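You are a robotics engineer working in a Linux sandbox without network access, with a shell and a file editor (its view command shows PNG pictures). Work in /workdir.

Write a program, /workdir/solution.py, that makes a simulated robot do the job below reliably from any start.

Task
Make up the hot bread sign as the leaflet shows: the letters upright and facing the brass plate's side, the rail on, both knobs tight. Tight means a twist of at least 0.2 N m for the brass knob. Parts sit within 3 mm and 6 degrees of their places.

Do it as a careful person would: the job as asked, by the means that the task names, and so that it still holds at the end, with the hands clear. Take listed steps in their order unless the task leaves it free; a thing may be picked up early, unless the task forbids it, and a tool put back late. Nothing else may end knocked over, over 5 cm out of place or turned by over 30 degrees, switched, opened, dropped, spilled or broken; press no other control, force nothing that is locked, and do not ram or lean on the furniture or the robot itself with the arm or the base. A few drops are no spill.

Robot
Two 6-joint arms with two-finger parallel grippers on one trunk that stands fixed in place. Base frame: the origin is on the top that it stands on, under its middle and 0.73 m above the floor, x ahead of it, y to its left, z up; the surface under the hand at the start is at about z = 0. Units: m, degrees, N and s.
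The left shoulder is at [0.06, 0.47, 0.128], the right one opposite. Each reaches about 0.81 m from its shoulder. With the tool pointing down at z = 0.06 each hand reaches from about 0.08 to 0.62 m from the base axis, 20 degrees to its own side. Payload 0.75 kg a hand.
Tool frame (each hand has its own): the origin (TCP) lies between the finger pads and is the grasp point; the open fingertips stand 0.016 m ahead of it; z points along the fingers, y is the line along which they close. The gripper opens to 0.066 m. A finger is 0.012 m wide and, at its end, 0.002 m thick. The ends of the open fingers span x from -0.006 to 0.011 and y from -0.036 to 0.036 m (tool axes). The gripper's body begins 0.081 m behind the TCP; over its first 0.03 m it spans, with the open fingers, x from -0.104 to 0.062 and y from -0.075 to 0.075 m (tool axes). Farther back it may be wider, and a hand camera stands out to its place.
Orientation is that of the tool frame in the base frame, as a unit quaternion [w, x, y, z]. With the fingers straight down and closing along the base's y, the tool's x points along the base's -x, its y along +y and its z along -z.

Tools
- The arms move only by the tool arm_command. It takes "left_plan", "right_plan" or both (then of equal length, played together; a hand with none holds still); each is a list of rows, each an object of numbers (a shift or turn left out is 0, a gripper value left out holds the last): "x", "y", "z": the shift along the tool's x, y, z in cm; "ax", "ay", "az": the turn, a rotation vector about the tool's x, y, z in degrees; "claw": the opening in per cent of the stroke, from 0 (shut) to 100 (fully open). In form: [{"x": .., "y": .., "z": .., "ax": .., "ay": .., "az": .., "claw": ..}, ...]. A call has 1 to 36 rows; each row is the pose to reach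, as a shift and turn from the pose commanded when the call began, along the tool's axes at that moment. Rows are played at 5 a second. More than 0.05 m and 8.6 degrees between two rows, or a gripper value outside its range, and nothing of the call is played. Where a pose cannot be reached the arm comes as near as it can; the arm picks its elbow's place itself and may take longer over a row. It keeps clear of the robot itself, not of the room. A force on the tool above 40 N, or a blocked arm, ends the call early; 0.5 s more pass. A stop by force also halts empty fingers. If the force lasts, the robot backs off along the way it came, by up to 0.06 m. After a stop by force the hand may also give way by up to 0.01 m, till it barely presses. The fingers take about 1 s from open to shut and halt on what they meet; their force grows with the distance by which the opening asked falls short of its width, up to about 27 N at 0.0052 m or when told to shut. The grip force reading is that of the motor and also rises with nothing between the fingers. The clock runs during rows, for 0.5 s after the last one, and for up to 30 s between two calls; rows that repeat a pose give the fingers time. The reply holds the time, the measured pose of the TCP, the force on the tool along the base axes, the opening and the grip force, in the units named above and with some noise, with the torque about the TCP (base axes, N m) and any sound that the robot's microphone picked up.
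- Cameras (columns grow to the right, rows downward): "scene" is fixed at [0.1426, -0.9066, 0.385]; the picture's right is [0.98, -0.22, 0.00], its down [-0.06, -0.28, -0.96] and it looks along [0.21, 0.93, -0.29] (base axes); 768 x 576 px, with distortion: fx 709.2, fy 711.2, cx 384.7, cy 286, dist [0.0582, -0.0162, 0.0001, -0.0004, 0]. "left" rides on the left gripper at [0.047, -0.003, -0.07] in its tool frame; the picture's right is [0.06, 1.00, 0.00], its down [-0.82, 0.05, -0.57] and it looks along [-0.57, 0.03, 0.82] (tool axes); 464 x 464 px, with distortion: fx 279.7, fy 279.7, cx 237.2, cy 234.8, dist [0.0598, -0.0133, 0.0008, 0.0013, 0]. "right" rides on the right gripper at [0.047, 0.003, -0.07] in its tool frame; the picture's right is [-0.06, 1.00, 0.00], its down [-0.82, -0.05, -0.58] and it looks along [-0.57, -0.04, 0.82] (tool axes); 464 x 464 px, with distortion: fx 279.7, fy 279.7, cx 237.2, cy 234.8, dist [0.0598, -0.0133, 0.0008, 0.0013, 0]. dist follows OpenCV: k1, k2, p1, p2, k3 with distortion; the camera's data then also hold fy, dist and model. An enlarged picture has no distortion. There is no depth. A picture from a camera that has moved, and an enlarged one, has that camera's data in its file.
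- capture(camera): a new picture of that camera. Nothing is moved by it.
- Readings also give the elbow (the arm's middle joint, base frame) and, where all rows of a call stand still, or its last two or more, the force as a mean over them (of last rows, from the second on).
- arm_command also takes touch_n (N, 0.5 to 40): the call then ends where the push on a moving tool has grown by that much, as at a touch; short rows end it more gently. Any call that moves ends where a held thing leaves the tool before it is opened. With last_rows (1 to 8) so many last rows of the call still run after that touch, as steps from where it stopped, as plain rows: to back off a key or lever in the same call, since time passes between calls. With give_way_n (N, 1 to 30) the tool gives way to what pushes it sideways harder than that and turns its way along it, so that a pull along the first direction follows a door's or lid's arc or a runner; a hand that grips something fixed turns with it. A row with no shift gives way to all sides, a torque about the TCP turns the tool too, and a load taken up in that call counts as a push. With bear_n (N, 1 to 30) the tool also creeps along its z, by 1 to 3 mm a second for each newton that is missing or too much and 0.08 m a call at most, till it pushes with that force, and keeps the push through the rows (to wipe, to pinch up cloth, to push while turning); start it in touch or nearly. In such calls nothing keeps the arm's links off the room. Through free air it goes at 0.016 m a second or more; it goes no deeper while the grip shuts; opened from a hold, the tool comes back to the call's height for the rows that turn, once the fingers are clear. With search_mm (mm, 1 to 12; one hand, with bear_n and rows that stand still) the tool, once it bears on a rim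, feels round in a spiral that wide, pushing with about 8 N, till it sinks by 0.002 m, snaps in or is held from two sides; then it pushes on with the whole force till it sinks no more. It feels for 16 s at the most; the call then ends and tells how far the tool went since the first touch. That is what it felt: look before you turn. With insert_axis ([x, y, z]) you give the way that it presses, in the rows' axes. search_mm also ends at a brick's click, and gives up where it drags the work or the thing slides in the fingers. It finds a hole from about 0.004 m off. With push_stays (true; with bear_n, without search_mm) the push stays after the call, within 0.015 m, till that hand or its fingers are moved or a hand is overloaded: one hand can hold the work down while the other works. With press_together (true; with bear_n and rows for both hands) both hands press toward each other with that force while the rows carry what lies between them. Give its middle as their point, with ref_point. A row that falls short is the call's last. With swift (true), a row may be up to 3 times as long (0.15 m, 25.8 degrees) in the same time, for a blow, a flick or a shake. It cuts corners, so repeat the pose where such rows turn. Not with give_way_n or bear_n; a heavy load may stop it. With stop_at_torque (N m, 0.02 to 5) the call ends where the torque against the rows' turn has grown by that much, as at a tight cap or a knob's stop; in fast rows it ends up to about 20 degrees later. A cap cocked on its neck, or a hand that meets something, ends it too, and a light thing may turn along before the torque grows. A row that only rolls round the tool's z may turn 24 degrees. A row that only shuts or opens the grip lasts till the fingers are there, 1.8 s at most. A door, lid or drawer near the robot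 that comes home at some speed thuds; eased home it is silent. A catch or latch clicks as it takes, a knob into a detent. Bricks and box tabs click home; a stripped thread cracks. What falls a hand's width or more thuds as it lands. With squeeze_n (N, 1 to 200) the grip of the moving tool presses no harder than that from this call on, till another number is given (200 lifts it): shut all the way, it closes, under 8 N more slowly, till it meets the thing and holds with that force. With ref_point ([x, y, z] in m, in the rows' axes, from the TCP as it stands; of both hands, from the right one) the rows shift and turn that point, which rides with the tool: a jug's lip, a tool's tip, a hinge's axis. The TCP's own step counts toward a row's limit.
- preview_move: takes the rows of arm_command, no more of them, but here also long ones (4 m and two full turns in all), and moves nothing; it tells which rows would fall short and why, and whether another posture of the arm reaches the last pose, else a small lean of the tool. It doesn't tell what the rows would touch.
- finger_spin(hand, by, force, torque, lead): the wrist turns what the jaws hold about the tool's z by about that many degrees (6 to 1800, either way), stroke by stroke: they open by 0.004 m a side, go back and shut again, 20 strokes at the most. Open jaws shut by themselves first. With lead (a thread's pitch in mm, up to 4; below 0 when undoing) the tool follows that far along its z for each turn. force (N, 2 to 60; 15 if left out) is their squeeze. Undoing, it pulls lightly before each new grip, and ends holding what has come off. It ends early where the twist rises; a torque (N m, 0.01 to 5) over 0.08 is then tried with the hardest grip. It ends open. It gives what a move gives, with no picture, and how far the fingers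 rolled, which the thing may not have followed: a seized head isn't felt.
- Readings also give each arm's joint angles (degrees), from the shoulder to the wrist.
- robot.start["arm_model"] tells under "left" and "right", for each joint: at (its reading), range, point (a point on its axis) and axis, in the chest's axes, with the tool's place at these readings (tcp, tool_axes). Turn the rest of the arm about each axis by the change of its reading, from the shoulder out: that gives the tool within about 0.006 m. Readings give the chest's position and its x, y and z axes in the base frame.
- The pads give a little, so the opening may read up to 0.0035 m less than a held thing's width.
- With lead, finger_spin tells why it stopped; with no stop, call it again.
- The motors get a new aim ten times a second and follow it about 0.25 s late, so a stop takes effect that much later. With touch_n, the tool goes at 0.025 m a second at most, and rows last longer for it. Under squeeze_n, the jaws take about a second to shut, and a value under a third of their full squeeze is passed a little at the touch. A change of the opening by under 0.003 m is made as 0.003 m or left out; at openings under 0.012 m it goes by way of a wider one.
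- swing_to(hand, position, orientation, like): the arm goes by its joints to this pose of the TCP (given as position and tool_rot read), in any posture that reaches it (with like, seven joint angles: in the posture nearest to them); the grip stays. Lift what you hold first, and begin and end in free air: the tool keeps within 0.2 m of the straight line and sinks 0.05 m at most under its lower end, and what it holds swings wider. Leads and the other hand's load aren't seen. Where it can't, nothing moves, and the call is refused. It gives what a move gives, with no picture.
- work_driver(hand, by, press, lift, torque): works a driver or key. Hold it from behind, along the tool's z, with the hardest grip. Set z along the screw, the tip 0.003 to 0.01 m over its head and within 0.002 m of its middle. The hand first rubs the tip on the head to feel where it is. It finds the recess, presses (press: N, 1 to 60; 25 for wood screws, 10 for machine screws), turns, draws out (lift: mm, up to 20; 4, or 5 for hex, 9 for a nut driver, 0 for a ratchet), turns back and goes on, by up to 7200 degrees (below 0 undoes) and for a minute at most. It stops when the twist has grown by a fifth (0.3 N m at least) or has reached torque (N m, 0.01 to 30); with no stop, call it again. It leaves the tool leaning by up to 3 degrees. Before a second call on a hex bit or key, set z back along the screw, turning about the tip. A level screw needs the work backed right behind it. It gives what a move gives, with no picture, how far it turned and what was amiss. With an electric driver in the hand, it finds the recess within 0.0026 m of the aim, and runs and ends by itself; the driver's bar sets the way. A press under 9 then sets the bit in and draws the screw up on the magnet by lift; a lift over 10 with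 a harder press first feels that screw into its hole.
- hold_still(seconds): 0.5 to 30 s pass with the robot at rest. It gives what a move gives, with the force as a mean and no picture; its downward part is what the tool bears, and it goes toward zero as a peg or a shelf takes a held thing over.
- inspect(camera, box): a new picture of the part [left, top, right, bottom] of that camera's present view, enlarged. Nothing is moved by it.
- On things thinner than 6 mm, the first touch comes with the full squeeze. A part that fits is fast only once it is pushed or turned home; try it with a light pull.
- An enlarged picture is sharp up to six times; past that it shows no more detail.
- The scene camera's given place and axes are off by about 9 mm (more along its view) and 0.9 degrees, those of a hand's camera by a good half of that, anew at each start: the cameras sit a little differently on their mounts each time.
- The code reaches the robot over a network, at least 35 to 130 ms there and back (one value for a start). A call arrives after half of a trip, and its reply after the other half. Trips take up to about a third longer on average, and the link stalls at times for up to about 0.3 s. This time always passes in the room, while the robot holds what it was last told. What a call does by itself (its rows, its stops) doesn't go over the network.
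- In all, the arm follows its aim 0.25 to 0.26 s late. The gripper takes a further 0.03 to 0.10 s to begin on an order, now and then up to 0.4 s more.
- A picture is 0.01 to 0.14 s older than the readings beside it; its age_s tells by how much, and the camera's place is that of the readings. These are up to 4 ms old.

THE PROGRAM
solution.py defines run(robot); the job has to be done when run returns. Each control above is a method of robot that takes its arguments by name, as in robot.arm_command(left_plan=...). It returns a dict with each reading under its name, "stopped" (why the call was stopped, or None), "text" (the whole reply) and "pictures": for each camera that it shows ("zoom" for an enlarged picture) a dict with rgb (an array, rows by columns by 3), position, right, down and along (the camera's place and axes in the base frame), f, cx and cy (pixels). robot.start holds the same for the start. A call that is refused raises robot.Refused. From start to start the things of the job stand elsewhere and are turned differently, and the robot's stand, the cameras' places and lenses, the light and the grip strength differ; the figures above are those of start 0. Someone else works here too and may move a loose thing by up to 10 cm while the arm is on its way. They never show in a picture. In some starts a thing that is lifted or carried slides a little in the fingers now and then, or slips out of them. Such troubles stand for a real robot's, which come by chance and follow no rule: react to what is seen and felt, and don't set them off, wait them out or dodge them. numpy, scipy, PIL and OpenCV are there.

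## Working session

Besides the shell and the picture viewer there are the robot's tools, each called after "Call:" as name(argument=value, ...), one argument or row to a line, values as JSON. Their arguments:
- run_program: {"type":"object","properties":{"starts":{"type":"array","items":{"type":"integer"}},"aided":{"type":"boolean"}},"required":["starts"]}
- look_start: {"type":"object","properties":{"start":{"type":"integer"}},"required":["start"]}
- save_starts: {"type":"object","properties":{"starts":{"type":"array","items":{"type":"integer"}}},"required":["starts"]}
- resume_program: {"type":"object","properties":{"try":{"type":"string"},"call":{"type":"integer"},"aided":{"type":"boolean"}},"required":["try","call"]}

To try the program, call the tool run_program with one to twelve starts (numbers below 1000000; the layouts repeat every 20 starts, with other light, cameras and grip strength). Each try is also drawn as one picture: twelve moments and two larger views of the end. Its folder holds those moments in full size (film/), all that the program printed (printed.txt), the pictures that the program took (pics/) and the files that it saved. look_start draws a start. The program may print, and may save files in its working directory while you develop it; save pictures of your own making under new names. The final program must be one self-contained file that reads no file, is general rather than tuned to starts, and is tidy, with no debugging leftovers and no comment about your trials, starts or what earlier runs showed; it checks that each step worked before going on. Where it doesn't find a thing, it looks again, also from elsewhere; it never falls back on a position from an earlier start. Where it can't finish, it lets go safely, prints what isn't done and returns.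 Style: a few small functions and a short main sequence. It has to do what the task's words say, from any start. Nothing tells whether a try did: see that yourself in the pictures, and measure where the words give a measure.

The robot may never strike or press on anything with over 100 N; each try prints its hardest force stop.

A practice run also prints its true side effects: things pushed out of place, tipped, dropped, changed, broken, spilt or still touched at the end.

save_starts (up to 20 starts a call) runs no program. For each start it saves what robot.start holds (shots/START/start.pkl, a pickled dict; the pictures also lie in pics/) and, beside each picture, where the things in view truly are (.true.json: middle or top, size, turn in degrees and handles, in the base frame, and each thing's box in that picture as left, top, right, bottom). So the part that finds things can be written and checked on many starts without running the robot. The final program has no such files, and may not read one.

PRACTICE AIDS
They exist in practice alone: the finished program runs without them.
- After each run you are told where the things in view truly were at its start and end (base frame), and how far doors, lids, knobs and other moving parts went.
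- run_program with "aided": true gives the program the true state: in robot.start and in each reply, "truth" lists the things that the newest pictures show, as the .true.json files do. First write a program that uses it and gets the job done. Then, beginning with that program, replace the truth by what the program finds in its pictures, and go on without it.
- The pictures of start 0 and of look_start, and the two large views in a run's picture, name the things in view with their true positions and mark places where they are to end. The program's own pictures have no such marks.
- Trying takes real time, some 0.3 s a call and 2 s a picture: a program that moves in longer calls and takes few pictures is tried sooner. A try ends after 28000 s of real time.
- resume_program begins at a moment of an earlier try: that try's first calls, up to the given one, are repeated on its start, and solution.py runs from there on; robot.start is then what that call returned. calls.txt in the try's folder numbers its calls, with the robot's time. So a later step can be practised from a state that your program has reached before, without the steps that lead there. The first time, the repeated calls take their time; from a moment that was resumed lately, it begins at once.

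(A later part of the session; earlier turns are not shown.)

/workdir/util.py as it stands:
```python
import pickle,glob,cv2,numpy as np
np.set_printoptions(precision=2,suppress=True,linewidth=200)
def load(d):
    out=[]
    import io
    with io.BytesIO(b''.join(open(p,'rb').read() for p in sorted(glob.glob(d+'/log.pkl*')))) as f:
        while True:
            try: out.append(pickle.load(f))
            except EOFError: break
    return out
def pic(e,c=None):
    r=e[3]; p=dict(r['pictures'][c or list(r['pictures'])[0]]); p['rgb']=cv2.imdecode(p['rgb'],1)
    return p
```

```bash
cd /workdir && cat src/p1_math.py src/p2_shapes.py
```

```text
"""Makes up the hot bread sign: nine letter tiles, the rail, two knobs.

The hand cameras fit the known outlines of the parts. One Kalman filter turns these fits into the
places of the parts and the errors of both arms, and every grip and every seat is steered by it.
"""
from collections import Counter, namedtuple
from contextlib import suppress
from functools import lru_cache
from itertools import permutations, product

import cv2
import numpy as np
from scipy.spatial import ConvexHull
from scipy.spatial.transform import Rotation

rad, deg, norm, inv = np.radians, np.degrees, np.linalg.norm, np.linalg.inv
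MM = 0.001


class Trouble(Exception):
    """A step did not go as planned."""


# ---------------------------------------------------------------- poses

def pose(p=(0, 0, 0), r=(0, 0, 0)):
    T, r = np.eye(4), np.asarray(r, float)
    T[:3, :3] = r if r.ndim == 2 else cv2.Rodrigues(r)[0]
    T[:3, 3] = p
    return T


def shift(x=0.0, y=0.0, z=0.0):
    """A shift in mm."""
    return pose(np.array([x, y, z]) * MM)


def turn(x=0.0, y=0.0, z=0.0):
    """A turn in degrees."""
    return pose(r=rad([x, y, z]))


def apply(T, points):
    return np.asarray(points) @ T[:3, :3].T + T[:3, 3]


def rotvec(T):
    return Rotation.from_matrix(T[:3, :3]).as_rotvec()


def twist(x):
    """The pose reached by the small screw motion x (shift, then rotation vector)."""
    return pose(pose(r=x[3:] / 2)[:3, :3] @ x[:3], x[3:])


def untwist(T):
    r = rotvec(T)
    return np.r_[pose(r=-r / 2)[:3, :3] @ T[:3, 3], r]


def between(A, B, part):
    D = inv(A) @ B
    return A @ pose(D[:3, 3] * part, rotvec(D) * part)


def downward(x, y, z, yaw, tilt=0):
    """Tool pose with the fingers down and the camera looking toward yaw; tilt swings the fingers that way."""
    return shift(x, y, z) @ turn(z=yaw) @ turn(y=180 - tilt)


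def heading(T):
    return deg(np.arctan2(T[1, 0], T[0, 0]))


def rolled(T, like):
    """The pose T, turned about a level axis until the same side is up as in the other pose."""
    axis = np.cross(like[2, :3], T[2, :3])
    return T @ pose(r=axis / (norm(axis) + 1e-9) * np.arctan2(norm(axis), like[2, :3] @ T[2, :3]))


def spread(mm, degrees):
    """Covariance of a pose from its standard deviations."""
    return np.diag(np.r_[np.broadcast_to(mm, 3) * MM, rad(np.broadcast_to(degrees, 3))] ** 2)


def carried(T, cov):
    """Rewrites the covariance of a pose from the frame T into the frame that T is given in."""
    R = T[:3, :3]
    A = np.block([[R, np.cross(T[:3, 3], R.T).T], [np.zeros((3, 3)), R]])
    return A @ cov @ A.T


# ---------------------------------------------------------------- kinematics

SIDE = {"left": 1, "right": -1}
ELBOW, FOREARM, HAND = np.array([0.05955, 0, 0.3]), 0.3, 0.1997
UPPER, CRANK, STRETCH = norm(ELBOW), np.arctan2(ELBOW[0], ELBOW[2]), 0.602


def shoulder(side):
    return np.array([0.06, 0.47 * SIDE[side], 0.128])


def forward(side, q):
    return (pose(shoulder(side), (0, 0, q[0])) @ pose(r=(0, q[1], 0)) @ pose(ELBOW, (0, q[2], 0))
            @ pose((FOREARM, 0, 0), (q[3], 0, 0)) @ pose(r=(0, q[4] + np.pi / 2, 0))
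            @ pose((0, 0, HAND), (0, 0, q[5])))


def wrist(side, T):
    return T[:3, 3] - HAND * T[:3, 2] - shoulder(side)


def inverse(side, T, most=UPPER + FOREARM - 1e-6):
    """Joint angles for a tool pose; the wrist comes no farther from the shoulder than the most given."""
    w = wrist(side, T)
    d = np.clip(norm(w), 0.05, most)
    waist = np.arctan2(w[1], w[0])
    lean = np.arctan2(norm(w[:2]), w[2]) - np.arccos((UPPER**2 + d**2 - FOREARM**2) / (2 * UPPER * d)) - CRANK
    bend = np.arccos((d**2 - UPPER**2 - FOREARM**2) / (2 * UPPER * FOREARM)) + CRANK - np.pi / 2
    R = pose(r=(0, -lean - bend, 0)) @ pose(r=(0, 0, -waist)) @ T
    return np.array([waist, lean, bend, np.arctan2(R[1, 2], -R[2, 2]), np.arccos(np.clip(R[0, 2], -1, 1)),
                     np.arctan2(R[0, 1], -R[0, 0])])


def gravity(q):
    """Rough torque (N m) of the arm's own weight on each joint."""
    hand = 0.5 * (np.cos(q[1] + q[2]) * np.cos(q[4]) - np.sin(q[1] + q[2]) * np.sin(q[4]) * np.cos(q[3]))
    fore = 2.96 * np.cos(q[1] + q[2]) + hand
    return np.array([0, 5.6 * np.sin(q[1] + CRANK) + fore, fore, -0.5 * np.sin(q[3]) * np.sin(q[4]), hand, 0])


# ---------------------------------------------------------------- estimation

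class Unknown:
    """Six uncertain numbers: a pose, or one value for each joint."""

    def __init__(self, value):
        self.value = value

    def move(self, x):
        self.value = self.value @ twist(x) if self.value.ndim == 2 else self.value + x


class Belief:
    """Kalman filter over a changing set of unknowns."""

    def __init__(self):
        self.items, self.cov = [], np.zeros((0, 0))

    def rows(self, item):
        k = 6 * self.items.index(item)
        return slice(k, k + 6)

    def loosen(self, item, cov):
        if item not in self.items:
            self.items.append(item)
            self.cov = np.pad(self.cov, (0, 6))
        self.cov[self.rows(item), self.rows(item)] += cov

    def fix(self, item):
        if item in self.items:
            self.cov = np.delete(np.delete(self.cov, self.rows(item), 0), self.rows(item), 1)
            self.items.remove(item)

    def checkpoint(self):
        """Gives a function that brings the belief back to what it is now."""
        items, values, cov = list(self.items), [item.value for item in self.items], self.cov.copy()

        def undo():
            self.items, self.cov = list(items), cov.copy()
            for item, value in zip(items, values):
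                item.value = value

        return undo

    def fade(self, item, keep, cov):
        """Forgets a part of what is known about a small pose error."""
        item.value = twist(keep * untwist(item.value))
        self.cov[self.rows(item)] *= keep
        self.cov[:, self.rows(item)] *= keep
        self.loosen(item, (1 - keep**2) * cov)

    def slope(self, model):
        back, columns = inv(model()), []
        for item, x in product(self.items, np.eye(6) * 1e-5):
            kept = item.value
            item.move(x)
            D = model() @ back
            columns.append(np.r_[D[:3, 3], D[2, 1], D[0, 2], D[1, 0]] / 1e-5)
            item.value = kept
        return np.array(columns).T

    def correct(self, model, J, fitted, information):
        """Takes over a pose that was fitted with this belief as its prior."""
        S = J @ self.cov @ J.T + 1e-12 * np.eye(6)
        gain = self.cov @ J.T @ inv(S)
        for _ in range(3):
            x = gain @ untwist(fitted @ inv(model()))
            for item in self.items:
                item.move(x[self.rows(item)])
        self.cov -= gain @ (S - inv(inv(S) + information)) @ gain.T
        self.cov = (self.cov + self.cov.T) / 2


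# ---------------------------------------------------------------- shapes (sizes in mm)

# Two ways in which the colour may change outward across an edge, each as weights of red, green and blue.
WOOD, HOLE = (-0.2, 0.6, 0.6, -2.0, 1.5, 0.7), (-1.8, 1.3, 0.9, 1.0, -0.3, -1.0)
IVORY, BRASS = (-2.0, -1.0, 4.1, 0.0, -0.7, -0.7), (-0.3, -1.35, 1.8, 0.0, -1.0, 0.0)
DARK, PAPER = (0.5, 0.3, 0.2) * 2, (-0.5, -0.5, -0.3) * 2
POINT, TANGENT, OUTWARD, FACE_A, FACE_B = (slice(k, k + 3) for k in range(0, 15, 3))
TONE = slice(15, 21)


def edge(a, b, outward, faces, tone, step):
    """Samples along an edge. It shows where just one of its two faces looks toward the camera."""
    a, b = np.array(a, float), np.array(b, float)
    count = max(1, round(norm((b - a) / step)))
    points = a + np.outer((np.arange(count) + 0.7) / (count + 0.4), b - a)
    return np.c_[points * MM, np.tile([*(b - a) / norm(b - a), *outward, *faces[0], *faces[1], *tone], (count, 1))]


def mark(corners, normal, tone, step=3, rim=False):
    """A closed outline on a face. A rim shows only where the wall below it does."""
    corners, out = np.array(corners, float), []
    for a, b in zip(corners, np.roll(corners, 1, 0)):
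        outward = np.cross(b - a, normal) / norm(b - a)
        outward *= np.sign(outward @ (a - corners.mean(0)))
        out.append(edge(a, b, outward, (6 * outward - normal if rim else normal, (0, 0, 0)), tone, step))
    return np.vstack(out)


def box(x, y, z):
    return list(product(x, y, z))


def oblong(x, y, z, half_x, half_y):
    return [(x + i * half_x, y + j * half_y, z) for i, j in ((-1, -1), (1, -1), (1, 1), (-1, 1))]


def rings(x, *profile, count=24):
    return [(x + r * np.cos(a), r * np.sin(a), z) for r, z in profile for a in np.arange(count) * 2 * np.pi / count]


class Shape:
    """Convex solids, each given as (corners, tone), and marks on them."""

    def __init__(self, solids, marks=(), step=5):
        self.solids, edges = [], list(marks)
        for corners, tone in solids:
            hull = ConvexHull(corners)
            normals = hull.equations[:, :3]
            self.solids.append(np.unique(hull.equations.round(5), axis=0) * (1, 1, 1, MM))
            for i, k in product(range(len(normals)), range(3)):
                j = hull.neighbors[i, k]
                if i < j and normals[i] @ normals[j] < 0.999:
                    ends = hull.points[np.delete(hull.simplices[i], k)]
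                    edges.append(edge(*ends, normals[i] + normals[j], normals[[i, j]], tone, step))
        self.edges = np.vstack(edges)
        points = self.edges[:, POINT]
        self.points = points[np.unique((points / 0.008).round(), axis=0, return_index=True)[1]]
        self.middle, self.size = (points.min(0) + points.max(0)) / 2, np.ptp(points, axis=0)

    def gaps(self, points):
        """About how far each point is from the shape, up to 0.05 m."""
        out = np.full(points.shape[:-1], 0.05)
        near = (np.abs(points - self.middle) < self.size / 2 + 0.05).all(-1)
        for planes in self.solids if near.any() else ():
            out[near] = np.minimum(out[near], (points[near] @ planes[:, :3].T + planes[:, 3]).max(1))
        return out

    def lying(self, *turns):
        """For each turn, the pose in which the shape lies on the table with its middle over the origin."""
        return [pose((*-apply(T, self.middle)[:2], -apply(T, self.edges[:, POINT])[:, 2].min())) @ T for T in turns]

    def hides(self, points, eye):
        hidden = np.zeros(len(points), bool)
        for planes in self.solids:
            start, end = (p @ planes[:, :3].T + planes[:, 3] + 0.2 * MM for p in (points, eye))
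            crossing = start / (start - end + 1e-12)
            hidden |= np.where(end < start, crossing, 0).max(1) < np.where(end < start, 1, crossing).min(1)
        return hidden


# Each part has x along its length, its front toward -y and its underside at z = 0.
WORD = "PÃOQUENTE"
SLOT_X = [36 * (k - 4) + (11 if k > 2 else -11) for k in range(9)]
RACK_SEATS = [(x, y, z) for y, z in ((-30, 6), (30, 26)) for x in (-46, 0, 46)]
POST_X, BASE_TOP, SLOT_FLOOR, POST_SHOULDER, RAIL_TOP, POST_TIP, REST_TOP = 192, 28, 16, 69.5, 85.5, 96.5, 18

# The letters as lines of x, z pairs.
STROKES = {"A": [(-8, -11, 0, 13, 8, -11), (-5, -4, 5, -4)], "F": [(8, 11, -8, 11, -8, -11), (-8, 0, 5, 0)],
           "N": [(-8, -11, -8, 11, 8, -11, 8, 11)], "P": [(-8, -11, -8, 11, 4, 11, 8, 5, 4, -1, -8, -1)],
           "O": [(0, 11, 6, 8, 9, 0, 6, -8, 0, -11, -6, -8, -9, 0, -6, 8, 0, 11)],
           "T": [(-8, 11, 8, 11), (0, 11, 0, -11)], "U": [(-8, 11, -8, -5, -4, -11, 4, -11, 8, -5, 8, 11)]}
STROKES |= {letter: STROKES[like] + [line] for letter, like, line in (
    ("Ã", "A", (-6, 16, -2, 18, 2, 16, 6, 18)), ("E", "F", (-8, -11, 8, -11)), ("Q", "O", (2, -4, 10, -13)),
    ("R", "P", (1, -1, 8, -12)))}

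BASE = Shape([(box((-212, 212), (-38, 38), (1.4, BASE_TOP)), WOOD)]
             + [(rings(s * POST_X, (7, BASE_TOP), (7, POST_SHOULDER)), BRASS) for s in (-1, 1)]
             + [(rings(s * POST_X, (2.95, POST_SHOULDER), (2.95, 95.3), (1.9, POST_TIP), count=12), BRASS)
                for s in (-1, 1)],
             [mark(oblong(x, 0, BASE_TOP, 16.3, 4.3), (0, 0, 1), DARK) for x in SLOT_X])
RACK = Shape([(box((-74, 74), (-60, 0), (0, 16)), WOOD), (box((-74, 74), (0, 60), (0, 36)), WOOD)])
RACK.edges = RACK.edges[np.abs(RACK.edges[:, 1]) > MM]
TILE = Shape([(box((-16, 16), (-2.8, 2.8), (1.2, 56.8)) + box((-14.8, 14.8), (-4, 4), (1.2, 56.8))
               + box((-14.8, 14.8), (-2.8, 2.8), (0, 58)), IVORY)], step=(2.2, 0.8, 2.2))
RAIL = Shape([(box((-208, 208), (-13, 13), (0, 16)), WOOD)],
             [mark(rings(s * POST_X, (3.6, 8 + 8 * up), count=16), (0, 0, up), HOLE)
              for s, up in product((-1, 1), repeat=2)], step=4)
REST = Shape([(box((-130, 130), (-35, 35), (0, 6)), WOOD)]
             + [(box((110 * s, 124 * s), (-35, 35), (5, REST_TOP)), WOOD) for s in (-1, 1)])
KNOB = Shape([(rings(0, (8, 0), (8, 9)), BRASS),
              (rings(0, (12.6, 8), (12.6, 19.7), (8, 23.8), (4.5, 25.3), (1, 25.8)), BRASS)],
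             [mark(rings(0, (12.05, 20.1)), (0, 0, 1), DARK, 1.7, rim=True), mark(rings(0, (3.6, 0)), (0, 0, -1), DARK)],
             step=1.7)
SHEET = turn(x=60.5)
LEAFLET = Shape([([*apply(SHEET, oblong(0, 151, 0, 210, 151)), (-200, 150, 0), (200, 150, 0)], PAPER)],
                [mark(apply(SHEET, oblong(101 * k - 151.5, y, 0, 48.5, 64)), SHEET[:3, 2], PAPER, step=12)
                 for k, y in product(range(4), (74, 206))], step=12)
FIXTURES = Shape([(rings(0, (50, 0), (50, 45), (34, 105), count=12), DARK),
                  (rings(0, (22, 90), count=8) + rings(-130, (22, 500), count=8), DARK)]
                 + [(np.add(rings(60, (r, 0), (r, z), count=12), (0, y, 0)), DARK)
                    for y in (-470, 470) for r, z in ((104, 14), (60, 170))], step=15)
PALM_PARTS = [box((-30, 30), (-75, 75), (-112, -75)), box((-35, 35), (-38, 38), (-230, -75)),
              box((-108, 0), (-24, 24), (-142, -93)), box((0, 63), (-12, 12), (-92, -66))]
PALM = np.vstack(PALM_PARTS) * MM


def finger_edges(width):
    out = []
    for s in (-1, 1):
        near, far, root, tip, back = ((x, s * (width / MM / 2 + y), z) for x, y, z in (
            (8.68, -0.16, 16), (-1.24, -0.16, 16), (-20.08, 5.11, -35), (8.9, 1.21, 16), (15.91, 17.34, -20)))
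        for a, b, outward, step in ((near, far, (0, -s, 0), 1.2), (far, root, (0, -s, 0), 2.5), (tip, back, (1, 0, 0), 2)):
            out.append(edge(a, b, outward, np.zeros((2, 3)), DARK, step))
    return np.vstack(out)


def finger_corners(width, s):
    corners = np.array([(9, 0, 16), (-1.5, 0, 16), (9, 1.5, 16), (16.5, 18, -21), (16, 3.5, -21), (21, 22, -30),
                        (21, 4.5, -30), (-22, 5.5, -40), (-22, 25, -40), (21, 25, -50), (21, 6, -50),
                        (-32, 8, -70), (-32, 30, -70), (15, 8, -70), (15, 30, -70)]) * MM
    return (corners + (0, width / 2, 0)) * (1, s, 1)


@lru_cache(maxsize=None)
def hand_shape(width):
    fingers = [finger_corners(width, s) / MM for s in (-1, 1)]
    return Shape([(corners, DARK) for corners in fingers + PALM_PARTS], step=8)


# ---------------------------------------------------------------- pictures

# The share of the edge samples in view that lie on an edge, their count, how far the correction x has moved
# them and how sure it is.
Fit = namedtuple("Fit", "share count moved x information")
ROUGH = 0.6 * MM
NO_FIT = Fit(0.0, 0, 0.0, np.zeros(6), np.zeros((6, 6)))


def evidence(fit, chance=0.3):
    return (fit.share - chance) * fit.count


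def merit(fit):
    """The farther a fit lies from what was expected, the better it has to be."""
    return fit.share - min(0.2, 20 * fit.moved)


class View:
    """One picture of a hand camera."""

    def __init__(self, picture):
        self.rgb = picture["rgb"].astype(np.float32)
        self.focal = np.array([picture["f"], picture.get("fy", picture["f"])])
        self.centre = np.array([picture["cx"], picture["cy"]])
        self.dist = picture.get("dist", np.zeros(5))
        axes = np.array([picture["right"], picture["down"], picture["along"]]).T
        self.reading = pose(picture["position"], Rotation.from_matrix(axes).as_matrix())
        self.clear = np.ones(self.rgb.shape[:2], np.uint8)

    def project(self, T, points):
        P = apply(T, points)
        x, y = (P[:, :2] / np.maximum(P[:, 2:], 1e-4)).T
        r = np.minimum(x * x + y * y, 2.0)
        k1, k2, p1, p2, k3 = self.dist
        g = 1 + r * (k1 + r * (k2 + r * k3)) + 2 * (p1 * y.clip(-2, 2) + p2 * x.clip(-2, 2))
        return (np.c_[x * g + p2 * r, y * g + p1 * r] * self.focal + self.centre).clip(-9000, 9000)

    def blank(self, image, T, corners):
        """Zeroes the pixels that a convex body covers, with a margin."""
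        ahead = corners[apply(T, corners)[:, 2] > 0.005]
        if len(ahead):
            outline = cv2.convexHull(self.project(T, ahead).astype(np.int32))
            cv2.fillConvexPoly(image, outline, 0)
            cv2.polylines(image, [outline], True, 0, 6)

    def shows(self, pixels):
        last = np.array(self.clear.shape[::-1]) - 1
        u, v = pixels.clip(0, last).round().astype(int).T
        return (pixels > 3).all(1) & (pixels < last - 3).all(1) & (self.clear[v, u] > 0)

    def colours(self, pixels):
        return cv2.remap(self.rgb, pixels.astype(np.float32), None, cv2.INTER_LINEAR, borderMode=cv2.BORDER_REPLICATE)

    def tints(self):
        """Hue and saturation of each pixel, with the marble top as white."""
        logs = np.log(cv2.GaussianBlur(self.rgb, (0, 0), 1) + 6)
        near = logs[:len(logs) // 3].reshape(-1, 3)
        red, green, blue = np.moveaxis(logs - np.median(near[near[:, 1] >= np.median(near[:, 1])], 0), 2, 0)
        return deg(np.arctan2(green - blue, red - green)), np.hypot(green - blue, red - green) + 1e-6

    def match(self, T, edges, reach):
        """For each edge sample: the best edge pixel across it, the direction across, and how clear it is."""
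        pixels = self.project(T, edges[:, POINT])
        along, out = (self.project(T, edges[:, POINT] + 1e-4 * edges[:, k]) - pixels for k in (TANGENT, OUTWARD))
        along /= norm(along, axis=1, keepdims=True) + 1e-12
        across = along[:, ::-1] * (-1, 1)
        across[(across * out).sum(1) < 0] *= -1
        steps = np.arange(-reach - 2, reach + 2.1, 0.5)
        line = pixels[:, None] + steps[:, None] * across[:, None]
        rgb = sum(self.colours(line + k * along[:, None]) for k in (-1, 0, 1)) / 3
        v = rgb @ edges[:, TONE].reshape(-1, 2, 3).transpose(0, 2, 1)
        rise = (v[:, 3:-1] + v[:, 4:] - v[:, 1:-3] - v[:, :-4]).max(2) / 3
        before, at, after = rise[:, :-2], rise[:, 1:-1], rise[:, 2:]
        strength = np.minimum(at / (rgb[:, 3:-3].mean(2) + 12), 0.25) * ((at >= before) & (at > after))
        best = np.arange(len(edges)), (strength * np.exp(-0.5 * (steps[3:-3] / reach) ** 2)).argmax(1)
        fine = 0.25 * (after - before)[best] / np.maximum((2 * at - before - after)[best], 1e-6)
        offset = steps[3:-3][best[1]] + fine.clip(-0.5, 0.5)
        return pixels + offset[:, None] * across, across, ((strength[best] - 0.02) / 0.06).clip(0, 1)

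    def fit(self, edges, prior, cov, x, reaches):
        """Pulls the pose twist(x) @ prior onto the picture."""
        stiffness = inv(cov)
        for reach in reaches:
            seen = edges[self.shows(self.project(twist(x) @ prior, edges[:, POINT]))]
            if len(seen) < 10:
                return NO_FIT
            hits, across, clarity = self.match(twist(x) @ prior, seen, reach)

            def gaps(y):
                return ((self.project(twist(y) @ prior, seen[:, POINT]) - hits) * across).sum(1)

            r, step = gaps(x), np.zeros(6)
            J = np.array([(gaps(x + d) - r) / 1e-5 for d in np.eye(6) * 1e-5]).T
            for softness in (1, 0.5, 0.3, 0.25):
                weight = 0.5 * clarity / (1 + ((r + J @ step) / max(softness * reach, 1.0)) ** 2) ** 2
                information = (J.T * weight) @ J
                step = -np.linalg.solve(information + stiffness, J.T @ (weight * r) + stiffness @ x)
            x = x + step
        expected = apply(prior, seen[:, POINT])
        found = clarity * (np.abs(r + J @ step) < np.maximum(1.2, ROUGH * self.focal[0] / expected[:, 2]))
        crosswise = np.abs(seen[:, TANGENT][:, 0]) < 0.7
        share = min(found.mean(), found[crosswise].mean() + 0.25 if crosswise.sum() > 9 else 1) - 0.002 * x @ stiffness @ x
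        return Fit(share, len(seen), norm(apply(twist(x), expected) - expected, axis=1).mean(), x, information)

    def search(self, outline, prior, cov, scatter):
        """Fits an outline, a function of the pose, from as many guesses as their scatter calls for."""
        edges = outline(prior)
        pixels = self.project(prior, edges[:, POINT])
        seen = self.shows(pixels)
        if seen.sum() < 10:
            return NO_FIT
        guesses = np.random.default_rng(0).normal(size=(120, 6)) @ np.linalg.cholesky(scatter).T
        guesses[0] = 0
        blur = np.mean([norm(self.project(twist(x) @ prior, edges[seen, POINT]) - pixels[seen], axis=1)
                        for x in guesses[1:9]])
        thinned = edges[::1 + seen.sum() // 200]
        best = max((self.fit(thinned, prior, cov, x, (10, 6, 3) if blur > 3 else (5, 3))
                    for x in guesses[:1 + int(blur**2 / 4)]), key=evidence)
        for reach in (32, 20, 12) if blur > 6 else ():
            best = max(best, self.fit(thinned, prior, cov, best.x, (reach, reach, 10, 6, 3)), key=evidence)
        return self.fit(outline(twist(best.x) @ prior), prior, cov, best.x, (4, 3, 2))
```

```bash
cd /workdir && cat src/dev.py; cat runs/033_start152/printed.txt; awk '$1>=690 && $1<=765' runs/033_start152/dev.txt | cut -c1-220
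```

```text
# DEV ----------------------------------------------------------------
import os, sys, warnings; warnings.filterwarnings("ignore", "Gimbal")
np.set_printoptions(precision=2, suppress=True, linewidth=200)
DEV = dict(robot=None, k=0, out='.', f=None, fits=[], reply=None)
def say(*a):
    if DEV['f'] is None: DEV['f'] = open(DEV['out'] + '/dev.txt', 'w')
    print(DEV['robot'].n, ' '.join(' '.join(map(str, a)).split()).replace('[ ', '['), file=DEV['f'], flush=True)
def fmt(T): return f"{(T[:3, 3] * 1000).round(1)} {Rotation.from_matrix(T[:3, :3]).as_euler('xyz', True).round(1)}"
def force(arm): return DEV['reply'][arm.side + '_force']
def overlay(view, T, E, k=2):
    if not hasattr(view, 'img'):
        view.img = cv2.resize((255 * (view.rgb[:, :, ::-1] / 255).clip(0, 1) ** 0.7).astype(np.uint8), None, fx=k, fy=k, interpolation=cv2.INTER_CUBIC)
        cs = cv2.findContours(cv2.resize(view.clear, None, fx=k, fy=k), cv2.RETR_LIST, cv2.CHAIN_APPROX_SIMPLE)[0]
        cv2.drawContours(view.img, cs, -1, (255, 128, 0), 1)
    px = view.project(T, E[:, :3]); ok = view.shows(px)
    if ok.sum() > 1:
        h, n, w = view.match(T, E[ok], 2); good = (w > .3) & (norm(h - px[ok], axis=1) < 1.2)
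        for (u, v), g in zip((px[ok] + 0.5) * k - 0.5, good): cv2.circle(view.img, (int(round(u)), int(round(v))), 1, (0, 255, 0) if g else (0, 0, 255), -1)
    cv2.imwrite(f"{DEV['out']}/f{getattr(view, 'n', DEV['robot'].n):03d}.jpg", view.img, [1, 80])
_measure = World.measure
def measure(self, view, model, outline, scatter=None):
    t = _time.time(); prior = model(); fit, accept = _measure(self, view, model, outline, scatter)
    DEV['fits'].append(f"{fit.share:.2f}/{fit.count}")
    def acc(*a):
        if DEV.get('quiet'): return accept(*a)
        DEV['fits'].append('d' + fmt(inv(prior) @ twist(fit.x) @ prior)); accept(); overlay(view, model(), outline(model()))
    return fit, acc
World.measure = measure
_sees = World.sees
def sees(self, view, thing, *a, **k):
    DEV['fits'] = []; r = _sees(self, view, thing, *a, **k)
    if not r: T = inv(view.camera()) @ thing.pose(); overlay(view, T, self.outline(thing, T))
    say(view.arm.side[0], 'sees' if r else 'MISSES', thing.name, *DEV['fits'], '->', fmt(thing.place.value))
    return r
World.sees = sees
_call = Rig.call
def call(self, control, **k):
    r = DEV['reply'] = _call(self, control, **k)
    extra = {a: b for a, b in r.items() if not a.startswith(('left_', 'right_', 'chest', 'left joints', 'right joints')) and a not in ('t', 'text', 'pictures', 'truth', 'arm_model') and b is not None}
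    if extra: say('REPLY', extra)
    return r
Rig.call = call
def _trouble(self, *a): Exception.__init__(self, *a); say('TROUBLE', *a)
Trouble.__init__ = _trouble
def calib(arm): say('calib', arm.side, deg(arm.offset.value), deg(arm.flex.value), fmt(arm.mount.value), 'play', fmt(arm.play.value))
_follow = Rig.follow
def follow(self, *a, **k):
    try: _follow(self, *a, **k)
    except Trouble as e:
        if not (hasattr(type(DEV['robot']), 'replay') and str(e).endswith('None')): raise
Rig.follow = follow
_squared = squared_up
def squared_up(view, face, size):
    im = _squared(view, face, size); DEV['k'] += 1
    cv2.imwrite(f"{DEV['out']}/p{DEV['robot'].n:03d}_{DEV['k']:02d}_{size[0]}.png", im[..., ::-1].astype(np.uint8)); return im
_lay = lay
def lay(*a):
    f = _lay(*a); DEV.setdefault('laid', []).append((sum((x.share - .5) * x.count for x in f), [f'{x.share:.2f}/{x.count}' for x in f])); return f
_recognise = recognise
def recognise(world, thing, place, views, **k):
    DEV['laid'] = []; DEV['quiet'] = True; r = _recognise(world, thing, place, views, **k); DEV['quiet'] = False
    if r and len(views) > 1:
        for v in views: T = inv(v.camera()) @ thing.pose(); overlay(v, T, world.outline(thing, T))
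    say('recognise', thing.name, len(views), r, *max(DEV['laid'])[1], fmt(thing.pose() if thing.known() else place[0])); return r
_look = World.look
def look(self, *a):
    v = _look(self, *a); v.n = DEV['robot'].n; return v
World.look = look
_route = route
def route(world, part):
    t = _time.process_time(); r = _route(world, part)
    if r: say('ROUTE', part.name, getattr(part, 'letter', ''), 'from', fmt(part.pose()), 'stops', r[2], 'to', fmt(r[1]), {k: fmt(g) for k, g in r[0].items()}, round(_time.process_time() - t, 1))
    return r
_meeting = meeting
def meeting(world, part):
    t = _time.process_time(); r = _meeting(world, part)
    if r: say('MEET', part.name, fmt(part.pose()), {k: (fmt(g), deg(inverse(k, r[2] @ g)).round()) for k, g in (r[0] | r[1]).items()}, fmt(r[2]), round(_time.process_time() - t, 1))
    return r
_slide = slide
def slide(world, part):
    r = _slide(world, part)
    if r: say('SLIDE', part.name, fmt(part.pose()), {k: fmt(g) for k, g in r[0].items()}, fmt(r[1]))
    return r
_way_out = way_out
def way_out(world, part):
    r = _way_out(world, part)
    if r: say('PLUCK', part.name, fmt(part.pose()), {k: fmt(part.pose() @ g) for k, g in r[0].items()})
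    return r
_stroke = stroke
def stroke(rig, arm):
    DEV['tw'] = []; r = _stroke(rig, arm); say('twists', any(t > TIGHT for t in r), DEV.pop('tw'), arm.width); return r
_move = Rig.move
def move(self, arms, T, step=20, **k):
    _move(self, arms, T, step, **k)
    if 'push' in k: say('PUSH', [(arm.miss(T), force(arm)) for arm in arms])
Rig.move = move
_settle = Rig.settle
def settle(self, arms, T, within, **k):
    n = DEV['robot'].n; _settle(self, arms, T, within, **k); say('settle', DEV['robot'].n - n, [arm.miss(T) for arm in arms])
Rig.settle = settle
_roll = Rig.roll
def roll(self, arm, d):
    _roll(self, arm, d); DEV.setdefault('tw', []).append(round(arm.torque * 100))
Rig.roll = roll
_let_go = let_go
def let_go(world, arms, *a, **k):
    say('let go at', fmt(inv(world.base.pose()) @ arms[0].tip()) if world.base.known() else '', [(arm.width, force(arm)) for arm in arms], DEV.pop('tw', '')); _let_go(world, arms, *a, **k)
_read_rack = read_rack
def read_rack(world, rack):
    _read_rack(world, rack); say('LETTERS', [t.letter for t in world.tiles if t.holder is rack])
    if rack is world.racks[1]:
        for t in world.things[1:9]: say('FOUND', t.name, fmt(t.pose()) if t.known() else None)
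_run = run
def run(robot):
    DEV['robot'] = robot if hasattr(type(robot), 'replay') else Logged(robot)
    t = _time.time(); c = _time.process_time()
    try: _run(DEV['robot'])
    finally: say('END real', round(_time.time() - t), 'cpu', round(_time.process_time() - c))
Setback: the arm fell short: None
Setback: the tile is no longer where it was
Setback: the tile is no longer where it was
Setback: the fingers do not hold the tile
Setback: the arm fell short: stopped in row 4 (right hand): the force on the tool passed its limit at 41 N (the readings are from after the stop); the commanded pose is now the measured one
Setback: the knob is no longer where it was
692 l sees base 0.97/84 d[0.5 0.3 0.9] [-0. -0. 0.] -> [278.5 -5.5 0.2] [-0. -0. -89.1]
693 l sees base 0.94/86 d[-0.2 0. 0.1] [-0. 0. -0.] -> [278.5 -5.4 0.2] [-0. -0. -89.1]
693 l sees tile 0.75/72 0.92/74 d[2.9 0.4 -3.7] [0. -5.9 1.6] -> [20.7 0.9 51. ] [-179.2 -16.1 178. ]
694 settle 1 [array([0.23, -0.61, -0. ])]
695 l sees base 0.78/114 0.78/114 d[-0.5 -0.2 0.6] [0. 0. 0.] -> [278.4 -5.2 0.2] [-0. -0. -89.1]
695 l sees tile 0.78/39 0.94/37 d[-0.2 0. 0. ] [0. 0. 0.2] -> [20.9 0.9 50.9] [-179.1 -16.2 177.8]
700 settle 5 [array([1.81, -0.14, 1.61])]
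701 PUSH [(array([0.51, 0.08, 0.21]), [-0.4, -0.5, 5.9])]
702 PUSH [(array([2.97, 0.2 , 6.98]), [2.6, -5.8, 12.2])]
702 let go at [86.3 0.4 20.8] [0.4 -0.7 -0.1] [(0.0077, [2.6, -5.8, 12.2])]
705 l sees tile 0.80/47 0.75/45 d[-0.1 2. -0.6] [-0. 0. 0.] -> [83. 0.2 15.7] [-0.1 -0. -0. ]
707 ROUTE tile T from [262. 435.5 26.1] [-0. 0. -73.8] stops 1 to [105. 0. 0.] [0. 0. -150.] {'left': '[-1.3 0. 50.5] [180. 0. 180.]'} 0.6
711 l sees letter rack 0.82/324 0.82/324 d[-0.8 0.4 0.2] [0.1 0.1 -0.1] -> [246. 383. 0.1] [-0. 0. -73.8]
713 l sees letter rack 0.79/307 0.79/307 d[0. 0.5 0.2] [-0. -0.1 0. ] -> [246. 383. 0.1] [-0. 0. -73.8]
714 settle 1 [array([0.01, 0.11, -0.65])]
718 l sees tile 0.83/69 0.80/70 d[-0. 0.1 0.3] [-0.5 -0.1 0.4] -> [-1.5 0.1 49.3] [179.5 0.1 179.6]
722 settle 0 [array([-0.33, 0.85, -0.95])]
723 l MISSES base 0.00/0 -> [279.2 -5.2 0.2] [-0. -0. -89.]
723 l sees tile 1.00/70 d[0.2 0. -0.3] [-0. 0.3 0.1] -> [-1.6 0.2 49.6] [179.4 -0.1 179.5]
724 settle 1 [array([-1.06, -0.42, 0.4 ])]
725 l MISSES base 0.00/0 -> [279.2 -5.2 0.2] [-0. -0. -89.]
725 l sees tile 0.81/70 0.91/69 d[0. 0. -0.1] [0. 0.1 -0.1] -> [-1.7 0.2 49.6] [179.4 -0.3 179.6]
727 settle 2 [array([-0.32, -0.21, -1.4 ])]
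728 PUSH [(array([0.3 , 0.23, 3.32]), [-0.1, -4.0, 10.8])]
730 let go at [-7.1 -173.8 1.1] [0.2 -0.2 -60.9] [(0.013, [-0.5, -5.0, -3.2])]
733 l sees tile 0.86/98 d[-0.3 0.4 -0. ] [0.6 0.8 1.9] -> [105.5 -0.1 0. ] [0.6 0.8 -148.2]
733 ROUTE tile T from [105.5 -0.1 0. ] [0.6 0.8 -148.2] stops 0 to [281.2 -124.2 16.2] [-0. -0. -89.] {'right': '[1.3 -0. 50.5] [180. 0. -0.]'} 0.0
739 r sees tile 0.94/98 d[-0.7 0.2 -0.4] [0.1 0.2 -0.2] -> [105.7 -0. -0.1] [0.6 0.9 -148.3]
741 r sees tile 0.98/98 d[0.1 -0.6 1. ] [-0.3 -0.3 -0.7] -> [105.5 0.2 0.1] [0.4 0.7 -148.9]
742 settle 1 [array([-0.26, 0.61, 0.83])]
746 r sees tile 0.94/73 d[-0. -0. -0.4] [-0.9 -0.5 -0.1] -> [-1.2 0. 51.2] [179.1 0.5 0.1]
751 r sees base 0.93/385 d[0.6 -0.7 -0.1] [-0. -0. -0.1] -> [278.9 -5.5 0.2] [-0. -0. -89.1]
752 r sees base 0.94/384 d[0. -0.3 0.1] [0. -0. -0.] -> [278.6 -5.5 0.2] [-0. -0. -89.1]
752 r sees tile 1.00/72 d[0.2 0.1 0.3] [0.2 0. -0.2] -> [-1. -0.1 50.9] [179.3 0.5 0.3]
754 settle 2 [array([-6.59, 4.14, 22.78])]
755 r sees base 0.95/409 d[0. -0.3 0.1] [0. -0. -0.] -> [278.5 -5.5 0.2] [-0. -0. -89.2]
755 r sees tile 0.85/72 d[1.4 -1.2 -0. ] [-1.6 -1.2 -0.1] -> [0.5 1.2 50.9] [177.7 1.6 0.4]
756 REPLY {'stopped': 'stopped in row 4 (right hand): the force on the tool passed its limit at 41 N (the readings are from after the stop); the commanded pose is now the measured one', 'stops so far': '1, the hardest at
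757 REPLY {'stops so far': '1, the hardest at 41 N'}
757 TROUBLE the arm fell short: stopped in row 4 (right hand): the force on the tool passed its limit at 41 N (the readings are from after the stop); the commanded pose is now the measured one
758 REPLY {'stops so far': '1, the hardest at 41 N'}
759 REPLY {'stops so far': '1, the hardest at 41 N'}
760 REPLY {'stops so far': '1, the hardest at 41 N'}
761 REPLY {'stops so far': '1, the hardest at 41 N'}
762 REPLY {'stops so far': '1, the hardest at 41 N'}
763 r sees base 0.81/588 0.81/588 d[0. -0.1 0.3] [0. -0. 0.] -> [278.4 -5.4 0.2] [-0. -0. -89.2]
764 REPLY {'stops so far': '1, the hardest at 41 N'}
765 REPLY {'stops so far': '1, the hardest at 41 N'}
```

```bash
cd /workdir && cat runs/033_start177/printed.txt; awk '$1>=420 && $1<=460' runs/033_start177/dev.txt | cut -c1-220; sed -n 420,450p runs/033_start177/calls.txt | cut -c1-200
```

```text
Setback: the tile does not go in
Setback: the arm fell short: stopped in row 22 (right hand): the force on the tool passed its limit at 40 N (the readings are from after the stop) (hand on the other arm); the commanded pose is now the measured one
Setback: the arm fell short: stopped in row 5 (right hand): the force on the tool passed its limit at 46 N (the readings are from after the stop) (hand on the other arm); the commanded pose is now the measured one
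422 settle 3 [array([0.07, -0.08, 0.25])]
423 PUSH [(array([0.32, -0.35, 4.46]), [-2.1, -5.4, 11.8])]
424 TROUBLE the tile does not go in
432 l sees base 0.87/562 d[-0.3 0.4 -0.1] [0.1 -0.1 -0.1] -> [202.8 33. 0. ] [-0. 0. -83.]
433 REPLY {'stopped': 'stopped in row 22 (right hand): the force on the tool passed its limit at 40 N (the readings are from after the stop) (hand on the other arm); the commanded pose is now the measured one', 'stops so
434 REPLY {'stops so far': '1, the hardest at 40 N'}
434 TROUBLE the arm fell short: stopped in row 22 (right hand): the force on the tool passed its limit at 40 N (the readings are from after the stop) (hand on the other arm); the commanded pose is now the measured one
435 REPLY {'stops so far': '1, the hardest at 40 N'}
436 REPLY {'stops so far': '1, the hardest at 40 N'}
437 REPLY {'stops so far': '1, the hardest at 40 N'}
438 REPLY {'stops so far': '1, the hardest at 40 N'}
439 REPLY {'stops so far': '1, the hardest at 40 N'}
440 REPLY {'stops so far': '1, the hardest at 40 N'}
441 l sees base 0.86/571 d[-0. -0.3 -0.2] [-0. -0.1 -0. ] -> [202.7 33.1 0. ] [-0. 0. -83.]
442 REPLY {'stops so far': '1, the hardest at 40 N'}
443 REPLY {'stops so far': '1, the hardest at 40 N'}
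444 REPLY {'stopped': 'stopped in row 5 (right hand): the force on the tool passed its limit at 46 N (the readings are from after the stop) (hand on the other arm); the commanded pose is now the measured one', 'stops so 
445 REPLY {'stops so far': '2, the hardest at 46 N'}
445 TROUBLE the arm fell short: stopped in row 5 (right hand): the force on the tool passed its limit at 46 N (the readings are from after the stop) (hand on the other arm); the commanded pose is now the measured one
446 REPLY {'stops so far': '2, the hardest at 46 N'}
447 REPLY {'stops so far': '2, the hardest at 46 N'}
448 REPLY {'stops so far': '2, the hardest at 46 N'}
449 REPLY {'stops so far': '2, the hardest at 46 N'}
450 REPLY {'stops so far': '2, the hardest at 46 N'}
451 REPLY {'stops so far': '2, the hardest at 46 N'}
452 recognise base 1 True 0.87/682 [204. 20. 0.] [0. 0. -84.]
453 REPLY {'stops so far': '2, the hardest at 46 N'}
454 REPLY {'stops so far': '2, the hardest at 46 N'}
455 REPLY {'stops so far': '2, the hardest at 46 N'}
456 REPLY {'stops so far': '2, the hardest at 46 N'}
457 recognise base 2 True 0.88/682 0.88/315 [202.8 33.5 -0. ] [0. 0. -83.]
458 REPLY {'stops so far': '2, the hardest at 46 N'}
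459 REPLY {'stops so far': '2, the hardest at 46 N'}
460 REPLY {'stops so far': '2, the hardest at 46 N'}
460 settle 0 [array([0.24, -0.88, -0.54])]
420 559.1 s arm_command
421 559.9 s arm_command
422 560.7 s arm_command
423 562.5 s arm_command
424 563.5 s arm_command
425 564.9 s arm_command
426 566.3 s arm_command
427 567.5 s arm_command
428 572.3 s arm_command
429 573.1 s swing_to
430 577.6 s arm_command
431 578.4 s swing_to
432 578.5 s capture
433 584.9 s arm_command
434 585.7 s swing_to
435 587.1 s arm_command
436 588.5 s arm_command
437 593.5 s arm_command
438 594.3 s swing_to
439 595.5 s arm_command
440 596.3 s swing_to
441 596.4 s capture
442 602.5 s arm_command
443 603.3 s swing_to
444 604.9 s arm_command
445 605.7 s swing_to
446 607.1 s arm_command
447 608.6 s arm_command
448 613.6 s arm_command
449 614.4 s swing_to
450 616.4 s arm_command
```

```bash
cd /workdir && export OMP_NUM_THREADS=1 OPENBLAS_NUM_THREADS=1; cat tr.py; awk '$1>=600 && $1<=693' runs/033_start152/dev.txt | cut -c1-220; python3 tr.py runs/033_start152 "tile N" 670 760 | cut -c1-200
```

```text
import sys
from util import *
d,name,a,b=sys.argv[1],sys.argv[2],int(sys.argv[3]),int(sys.argv[4])
for n,c,kw,r in load(d):
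    if a<=n<=b and r:
        t=[(list((np.array(t['centre'])*1000).round(1).tolist()),t['yaw'],t['tilt']) for t in r.get('truth',[]) if name in t['name']]
        s=' '.join(f"{k[0]}{(np.array(r[k+'_position'])*1000).round(1).tolist()} F{r[k+'_force']} w{r[k+'_width']*1000:.1f}" for k in('left','right') if k+'_plan' in kw)
        print(n,c[:3],kw.get('camera',''),s,t or '')
601 settle 5 [array([-0.89, -0.09, -0.49])]
602 PUSH [(array([-0.42, -0.04, -1.52]), [2.1, -2.9, 5.9])]
603 PUSH [(array([0.3 , 0.08, 3.58]), [4.9, -10.3, 16.2])]
603 let go at [-24.7 0.1 17.6] [-0. -0.1 0.2] [(0.0081, [4.9, -10.3, 16.2])]
606 l sees tile 1.00/77 d[-0.3 0.3 1.2] [-0. 0. -0.] -> [-25. 0. 16.6] [-0. 0. 0.]
608 ROUTE tile U from [214.1 -317.5 6. ] [0. 0. -87.3] stops 0 to [278.8 -16.1 16.1] [0. -0. -89.2] {'right': '[1.3 -0. 50.5] [180. 0. -0.]'} 0.0
614 r sees letter rack 0.99/203 d[-0.1 1.3 0.1] [0.2 0.1 -0.2] -> [246.4 -362. 0. ] [0. 0. -87.3]
616 r sees letter rack 0.98/133 d[-0.3 0.6 0.4] [-0.1 0. -0.2] -> [246.5 -362. 0. ] [0. 0. -87.4]
620 settle 4 [array([0.2 , 0.28, 0.92])]
624 r sees tile 1.00/72 d[-0.6 0.5 -0.1] [-0. 0.4 0.1] -> [-1.7 -0.4 51.9] [180. -0.4 -0.1]
629 r sees base 0.89/265 d[0.7 -0.4 -0.1] [-0.1 -0.1 0. ] -> [278.5 -5.3 0.1] [0. -0. -89.1]
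630 r sees base 0.88/266 d[-0.1 -0.1 0.2] [-0.1 0. 0. ] -> [278.4 -5.1 0.1] [0. -0. -89.1]
630 r sees tile 0.98/72 d[0.1 0.1 0.2] [0.2 0. 0.1] -> [-1.6 -0.6 51.7] [-179.8 -0.4 -0.2]
631 settle 1 [array([0.55, 0.41, -0.57])]
632 r sees base 0.90/263 d[0.2 0. 0.2] [-0.1 0.1 -0. ] -> [278.5 -5.3 0.1] [0. -0. -89.1]
632 r sees tile 0.96/72 d[0. 0. 0.1] [0. 0.1 0. ] -> [-1.6 -0.6 51.6] [-179.8 -0.5 -0.3]
637 settle 5 [array([1.79, -0.04, -0.23])]
638 PUSH [(array([-0.85, -0.75, -0.96]), [3.2, 5.1, 6.7])]
639 PUSH [(array([-0.59, -0.08, 2.32]), [5.7, 12.2, 16.7])]
639 let go at [10.4 -0.1 16.3] [0. 0.1 0.3] [(0.0077, [5.7, 12.2, 16.7])]
642 r sees tile 0.91/77 d[-0.3 -0. 0.3] [0.1 0. 0.2] -> [11. 0. 16.2] [0.1 0. 0.1]
643 ROUTE tile E from [276.5 -360.6 26. ] [0. 0. -87.4] stops 0 to [279.2 -52.1 16.1] [0. -0. -89.1] {'right': '[1.3 -0. 50.5] [180. 0. -0.]'} 0.0
647 r sees letter rack 0.91/179 d[-0.2 0.9 0. ] [0.1 -0. -0.4] -> [246.6 -362. 0. ] [0. 0. -87.4]
649 r sees letter rack 0.92/159 d[-0.1 0.5 0.1] [-0. 0. -0.2] -> [246.6 -362. 0. ] [0. 0. -87.4]
650 settle 1 [array([0.01, 0.75, -0.27])]
654 r sees tile 0.99/70 d[-0.2 -0.2 0.3] [-1.1 0.1 -0.1] -> [-1.2 0.3 49.3] [179. -0.1 0.1]
659 r sees base 0.90/305 d[0.5 -0.1 0.2] [-0.1 -0. -0.1] -> [278.4 -5.3 0.1] [0. -0. -89.1]
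660 r sees base 0.90/305 d[0. -0. 0.] [-0.1 0. 0. ] -> [278.5 -5.4 0.1] [-0. -0. -89.1]
660 r sees tile 0.97/70 d[0.1 -0.1 0.1] [-0.1 0.1 -0. ] -> [-1.2 0.3 49.2] [178.8 -0.2 0.1]
661 settle 1 [array([0.3 , -0.02, -0.3 ])]
662 r sees base 0.95/257 d[0.1 -0.5 0.1] [-0.1 0. -0.1] -> [278.2 -5.4 0.1] [-0. -0. -89.1]
662 r sees tile 1.00/70 d[-0. -0. 0.] [-0. 0.1 -0. ] -> [-1.2 0.3 49.2] [178.8 -0.3 0.2]
667 settle 5 [array([0.49, -0.66, 0.42])]
668 PUSH [(array([0.26, -0.39, 0.16]), [1.6, 3.5, 6.9])]
669 PUSH [(array([-0.62, -0.12, 2.05]), [3.6, 5.7, 11.6])]
669 let go at [46.3 -0.1 16.1] [0.1 0.2 -0.1] [(0.0077, [3.6, 5.7, 11.6])]
672 r sees tile 0.97/77 d[-0.2 0.2 0.3] [0.1 0. -0.1] -> [47. 0.1 16.2] [0.1 -0. -0.1]
673 ROUTE tile N from [274.7 391.5 26.1] [-0. 0. -73.7] stops 0 to [279.5 -88.3 16.2] [-0. -0. -89.2] {'left': '[2.8 0. 51.6] [180. 22. 180.]'} 0.0
679 l sees letter rack 0.80/305 0.80/305 d[-0.1 1. 0.9] [0.2 0.1 -0.2] -> [246. 383. 0.1] [-0. 0. -73.8]
681 l sees letter rack 0.81/250 0.80/250 d[-0.2 0.6 0.4] [0. 0.1 -0. ] -> [246. 383. 0.1] [-0. 0. -73.8]
683 settle 2 [array([0.16, -0.41, 0.11])]
687 l sees tile 0.90/71 d[-0.3 0.4 0.3] [0.1 0. 0.3] -> [22. 0.4 46.5] [-179.8 -22. 179.6]
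692 l sees base 0.97/84 d[0.5 0.3 0.9] [-0. -0. 0.] -> [278.5 -5.5 0.2] [-0. -0. -89.1]
693 l sees base 0.94/86 d[-0.2 0. 0.1] [-0. 0. -0.] -> [278.5 -5.4 0.2] [-0. -0. -89.1]
693 l sees tile 0.75/72 0.92/74 d[2.9 0.4 -3.7] [0. -5.9 1.6] -> [20.7 0.9 51. ] [-179.2 -16.1 178. ]
670 arm  r[280.2, -55.4, 62.0] F[2.3, 2.8, -2.8] w25.7 
671 arm  r[280.7, -52.3, 103.8] F[-0.6, -1.7, -9.5] w25.7 
672 cap right  Traceback (most recent call last):
  File "/workdir/tr.py", line 7, in <module>
    s=' '.join(f"{k[0]}{(np.array(r[k+'_position'])*1000).round(1).tolist()} F{r[k+'_force']} w{r[k+'_width']*1000:.1f}" for k in('left','right') if k+'_plan' in kw)
  File "/workdir/tr.py", line 7, in <genexpr>
    s=' '.join(f"{k[0]}{(np.array(r[k+'_position'])*1000).round(1).tolist()} F{r[k+'_force']} w{r[k+'_width']*1000:.1f}" for k in('left','right') if k+'_plan' in kw)
                                  ~^^^^^^^^^^^^^^^
KeyError: 'left_position'
```

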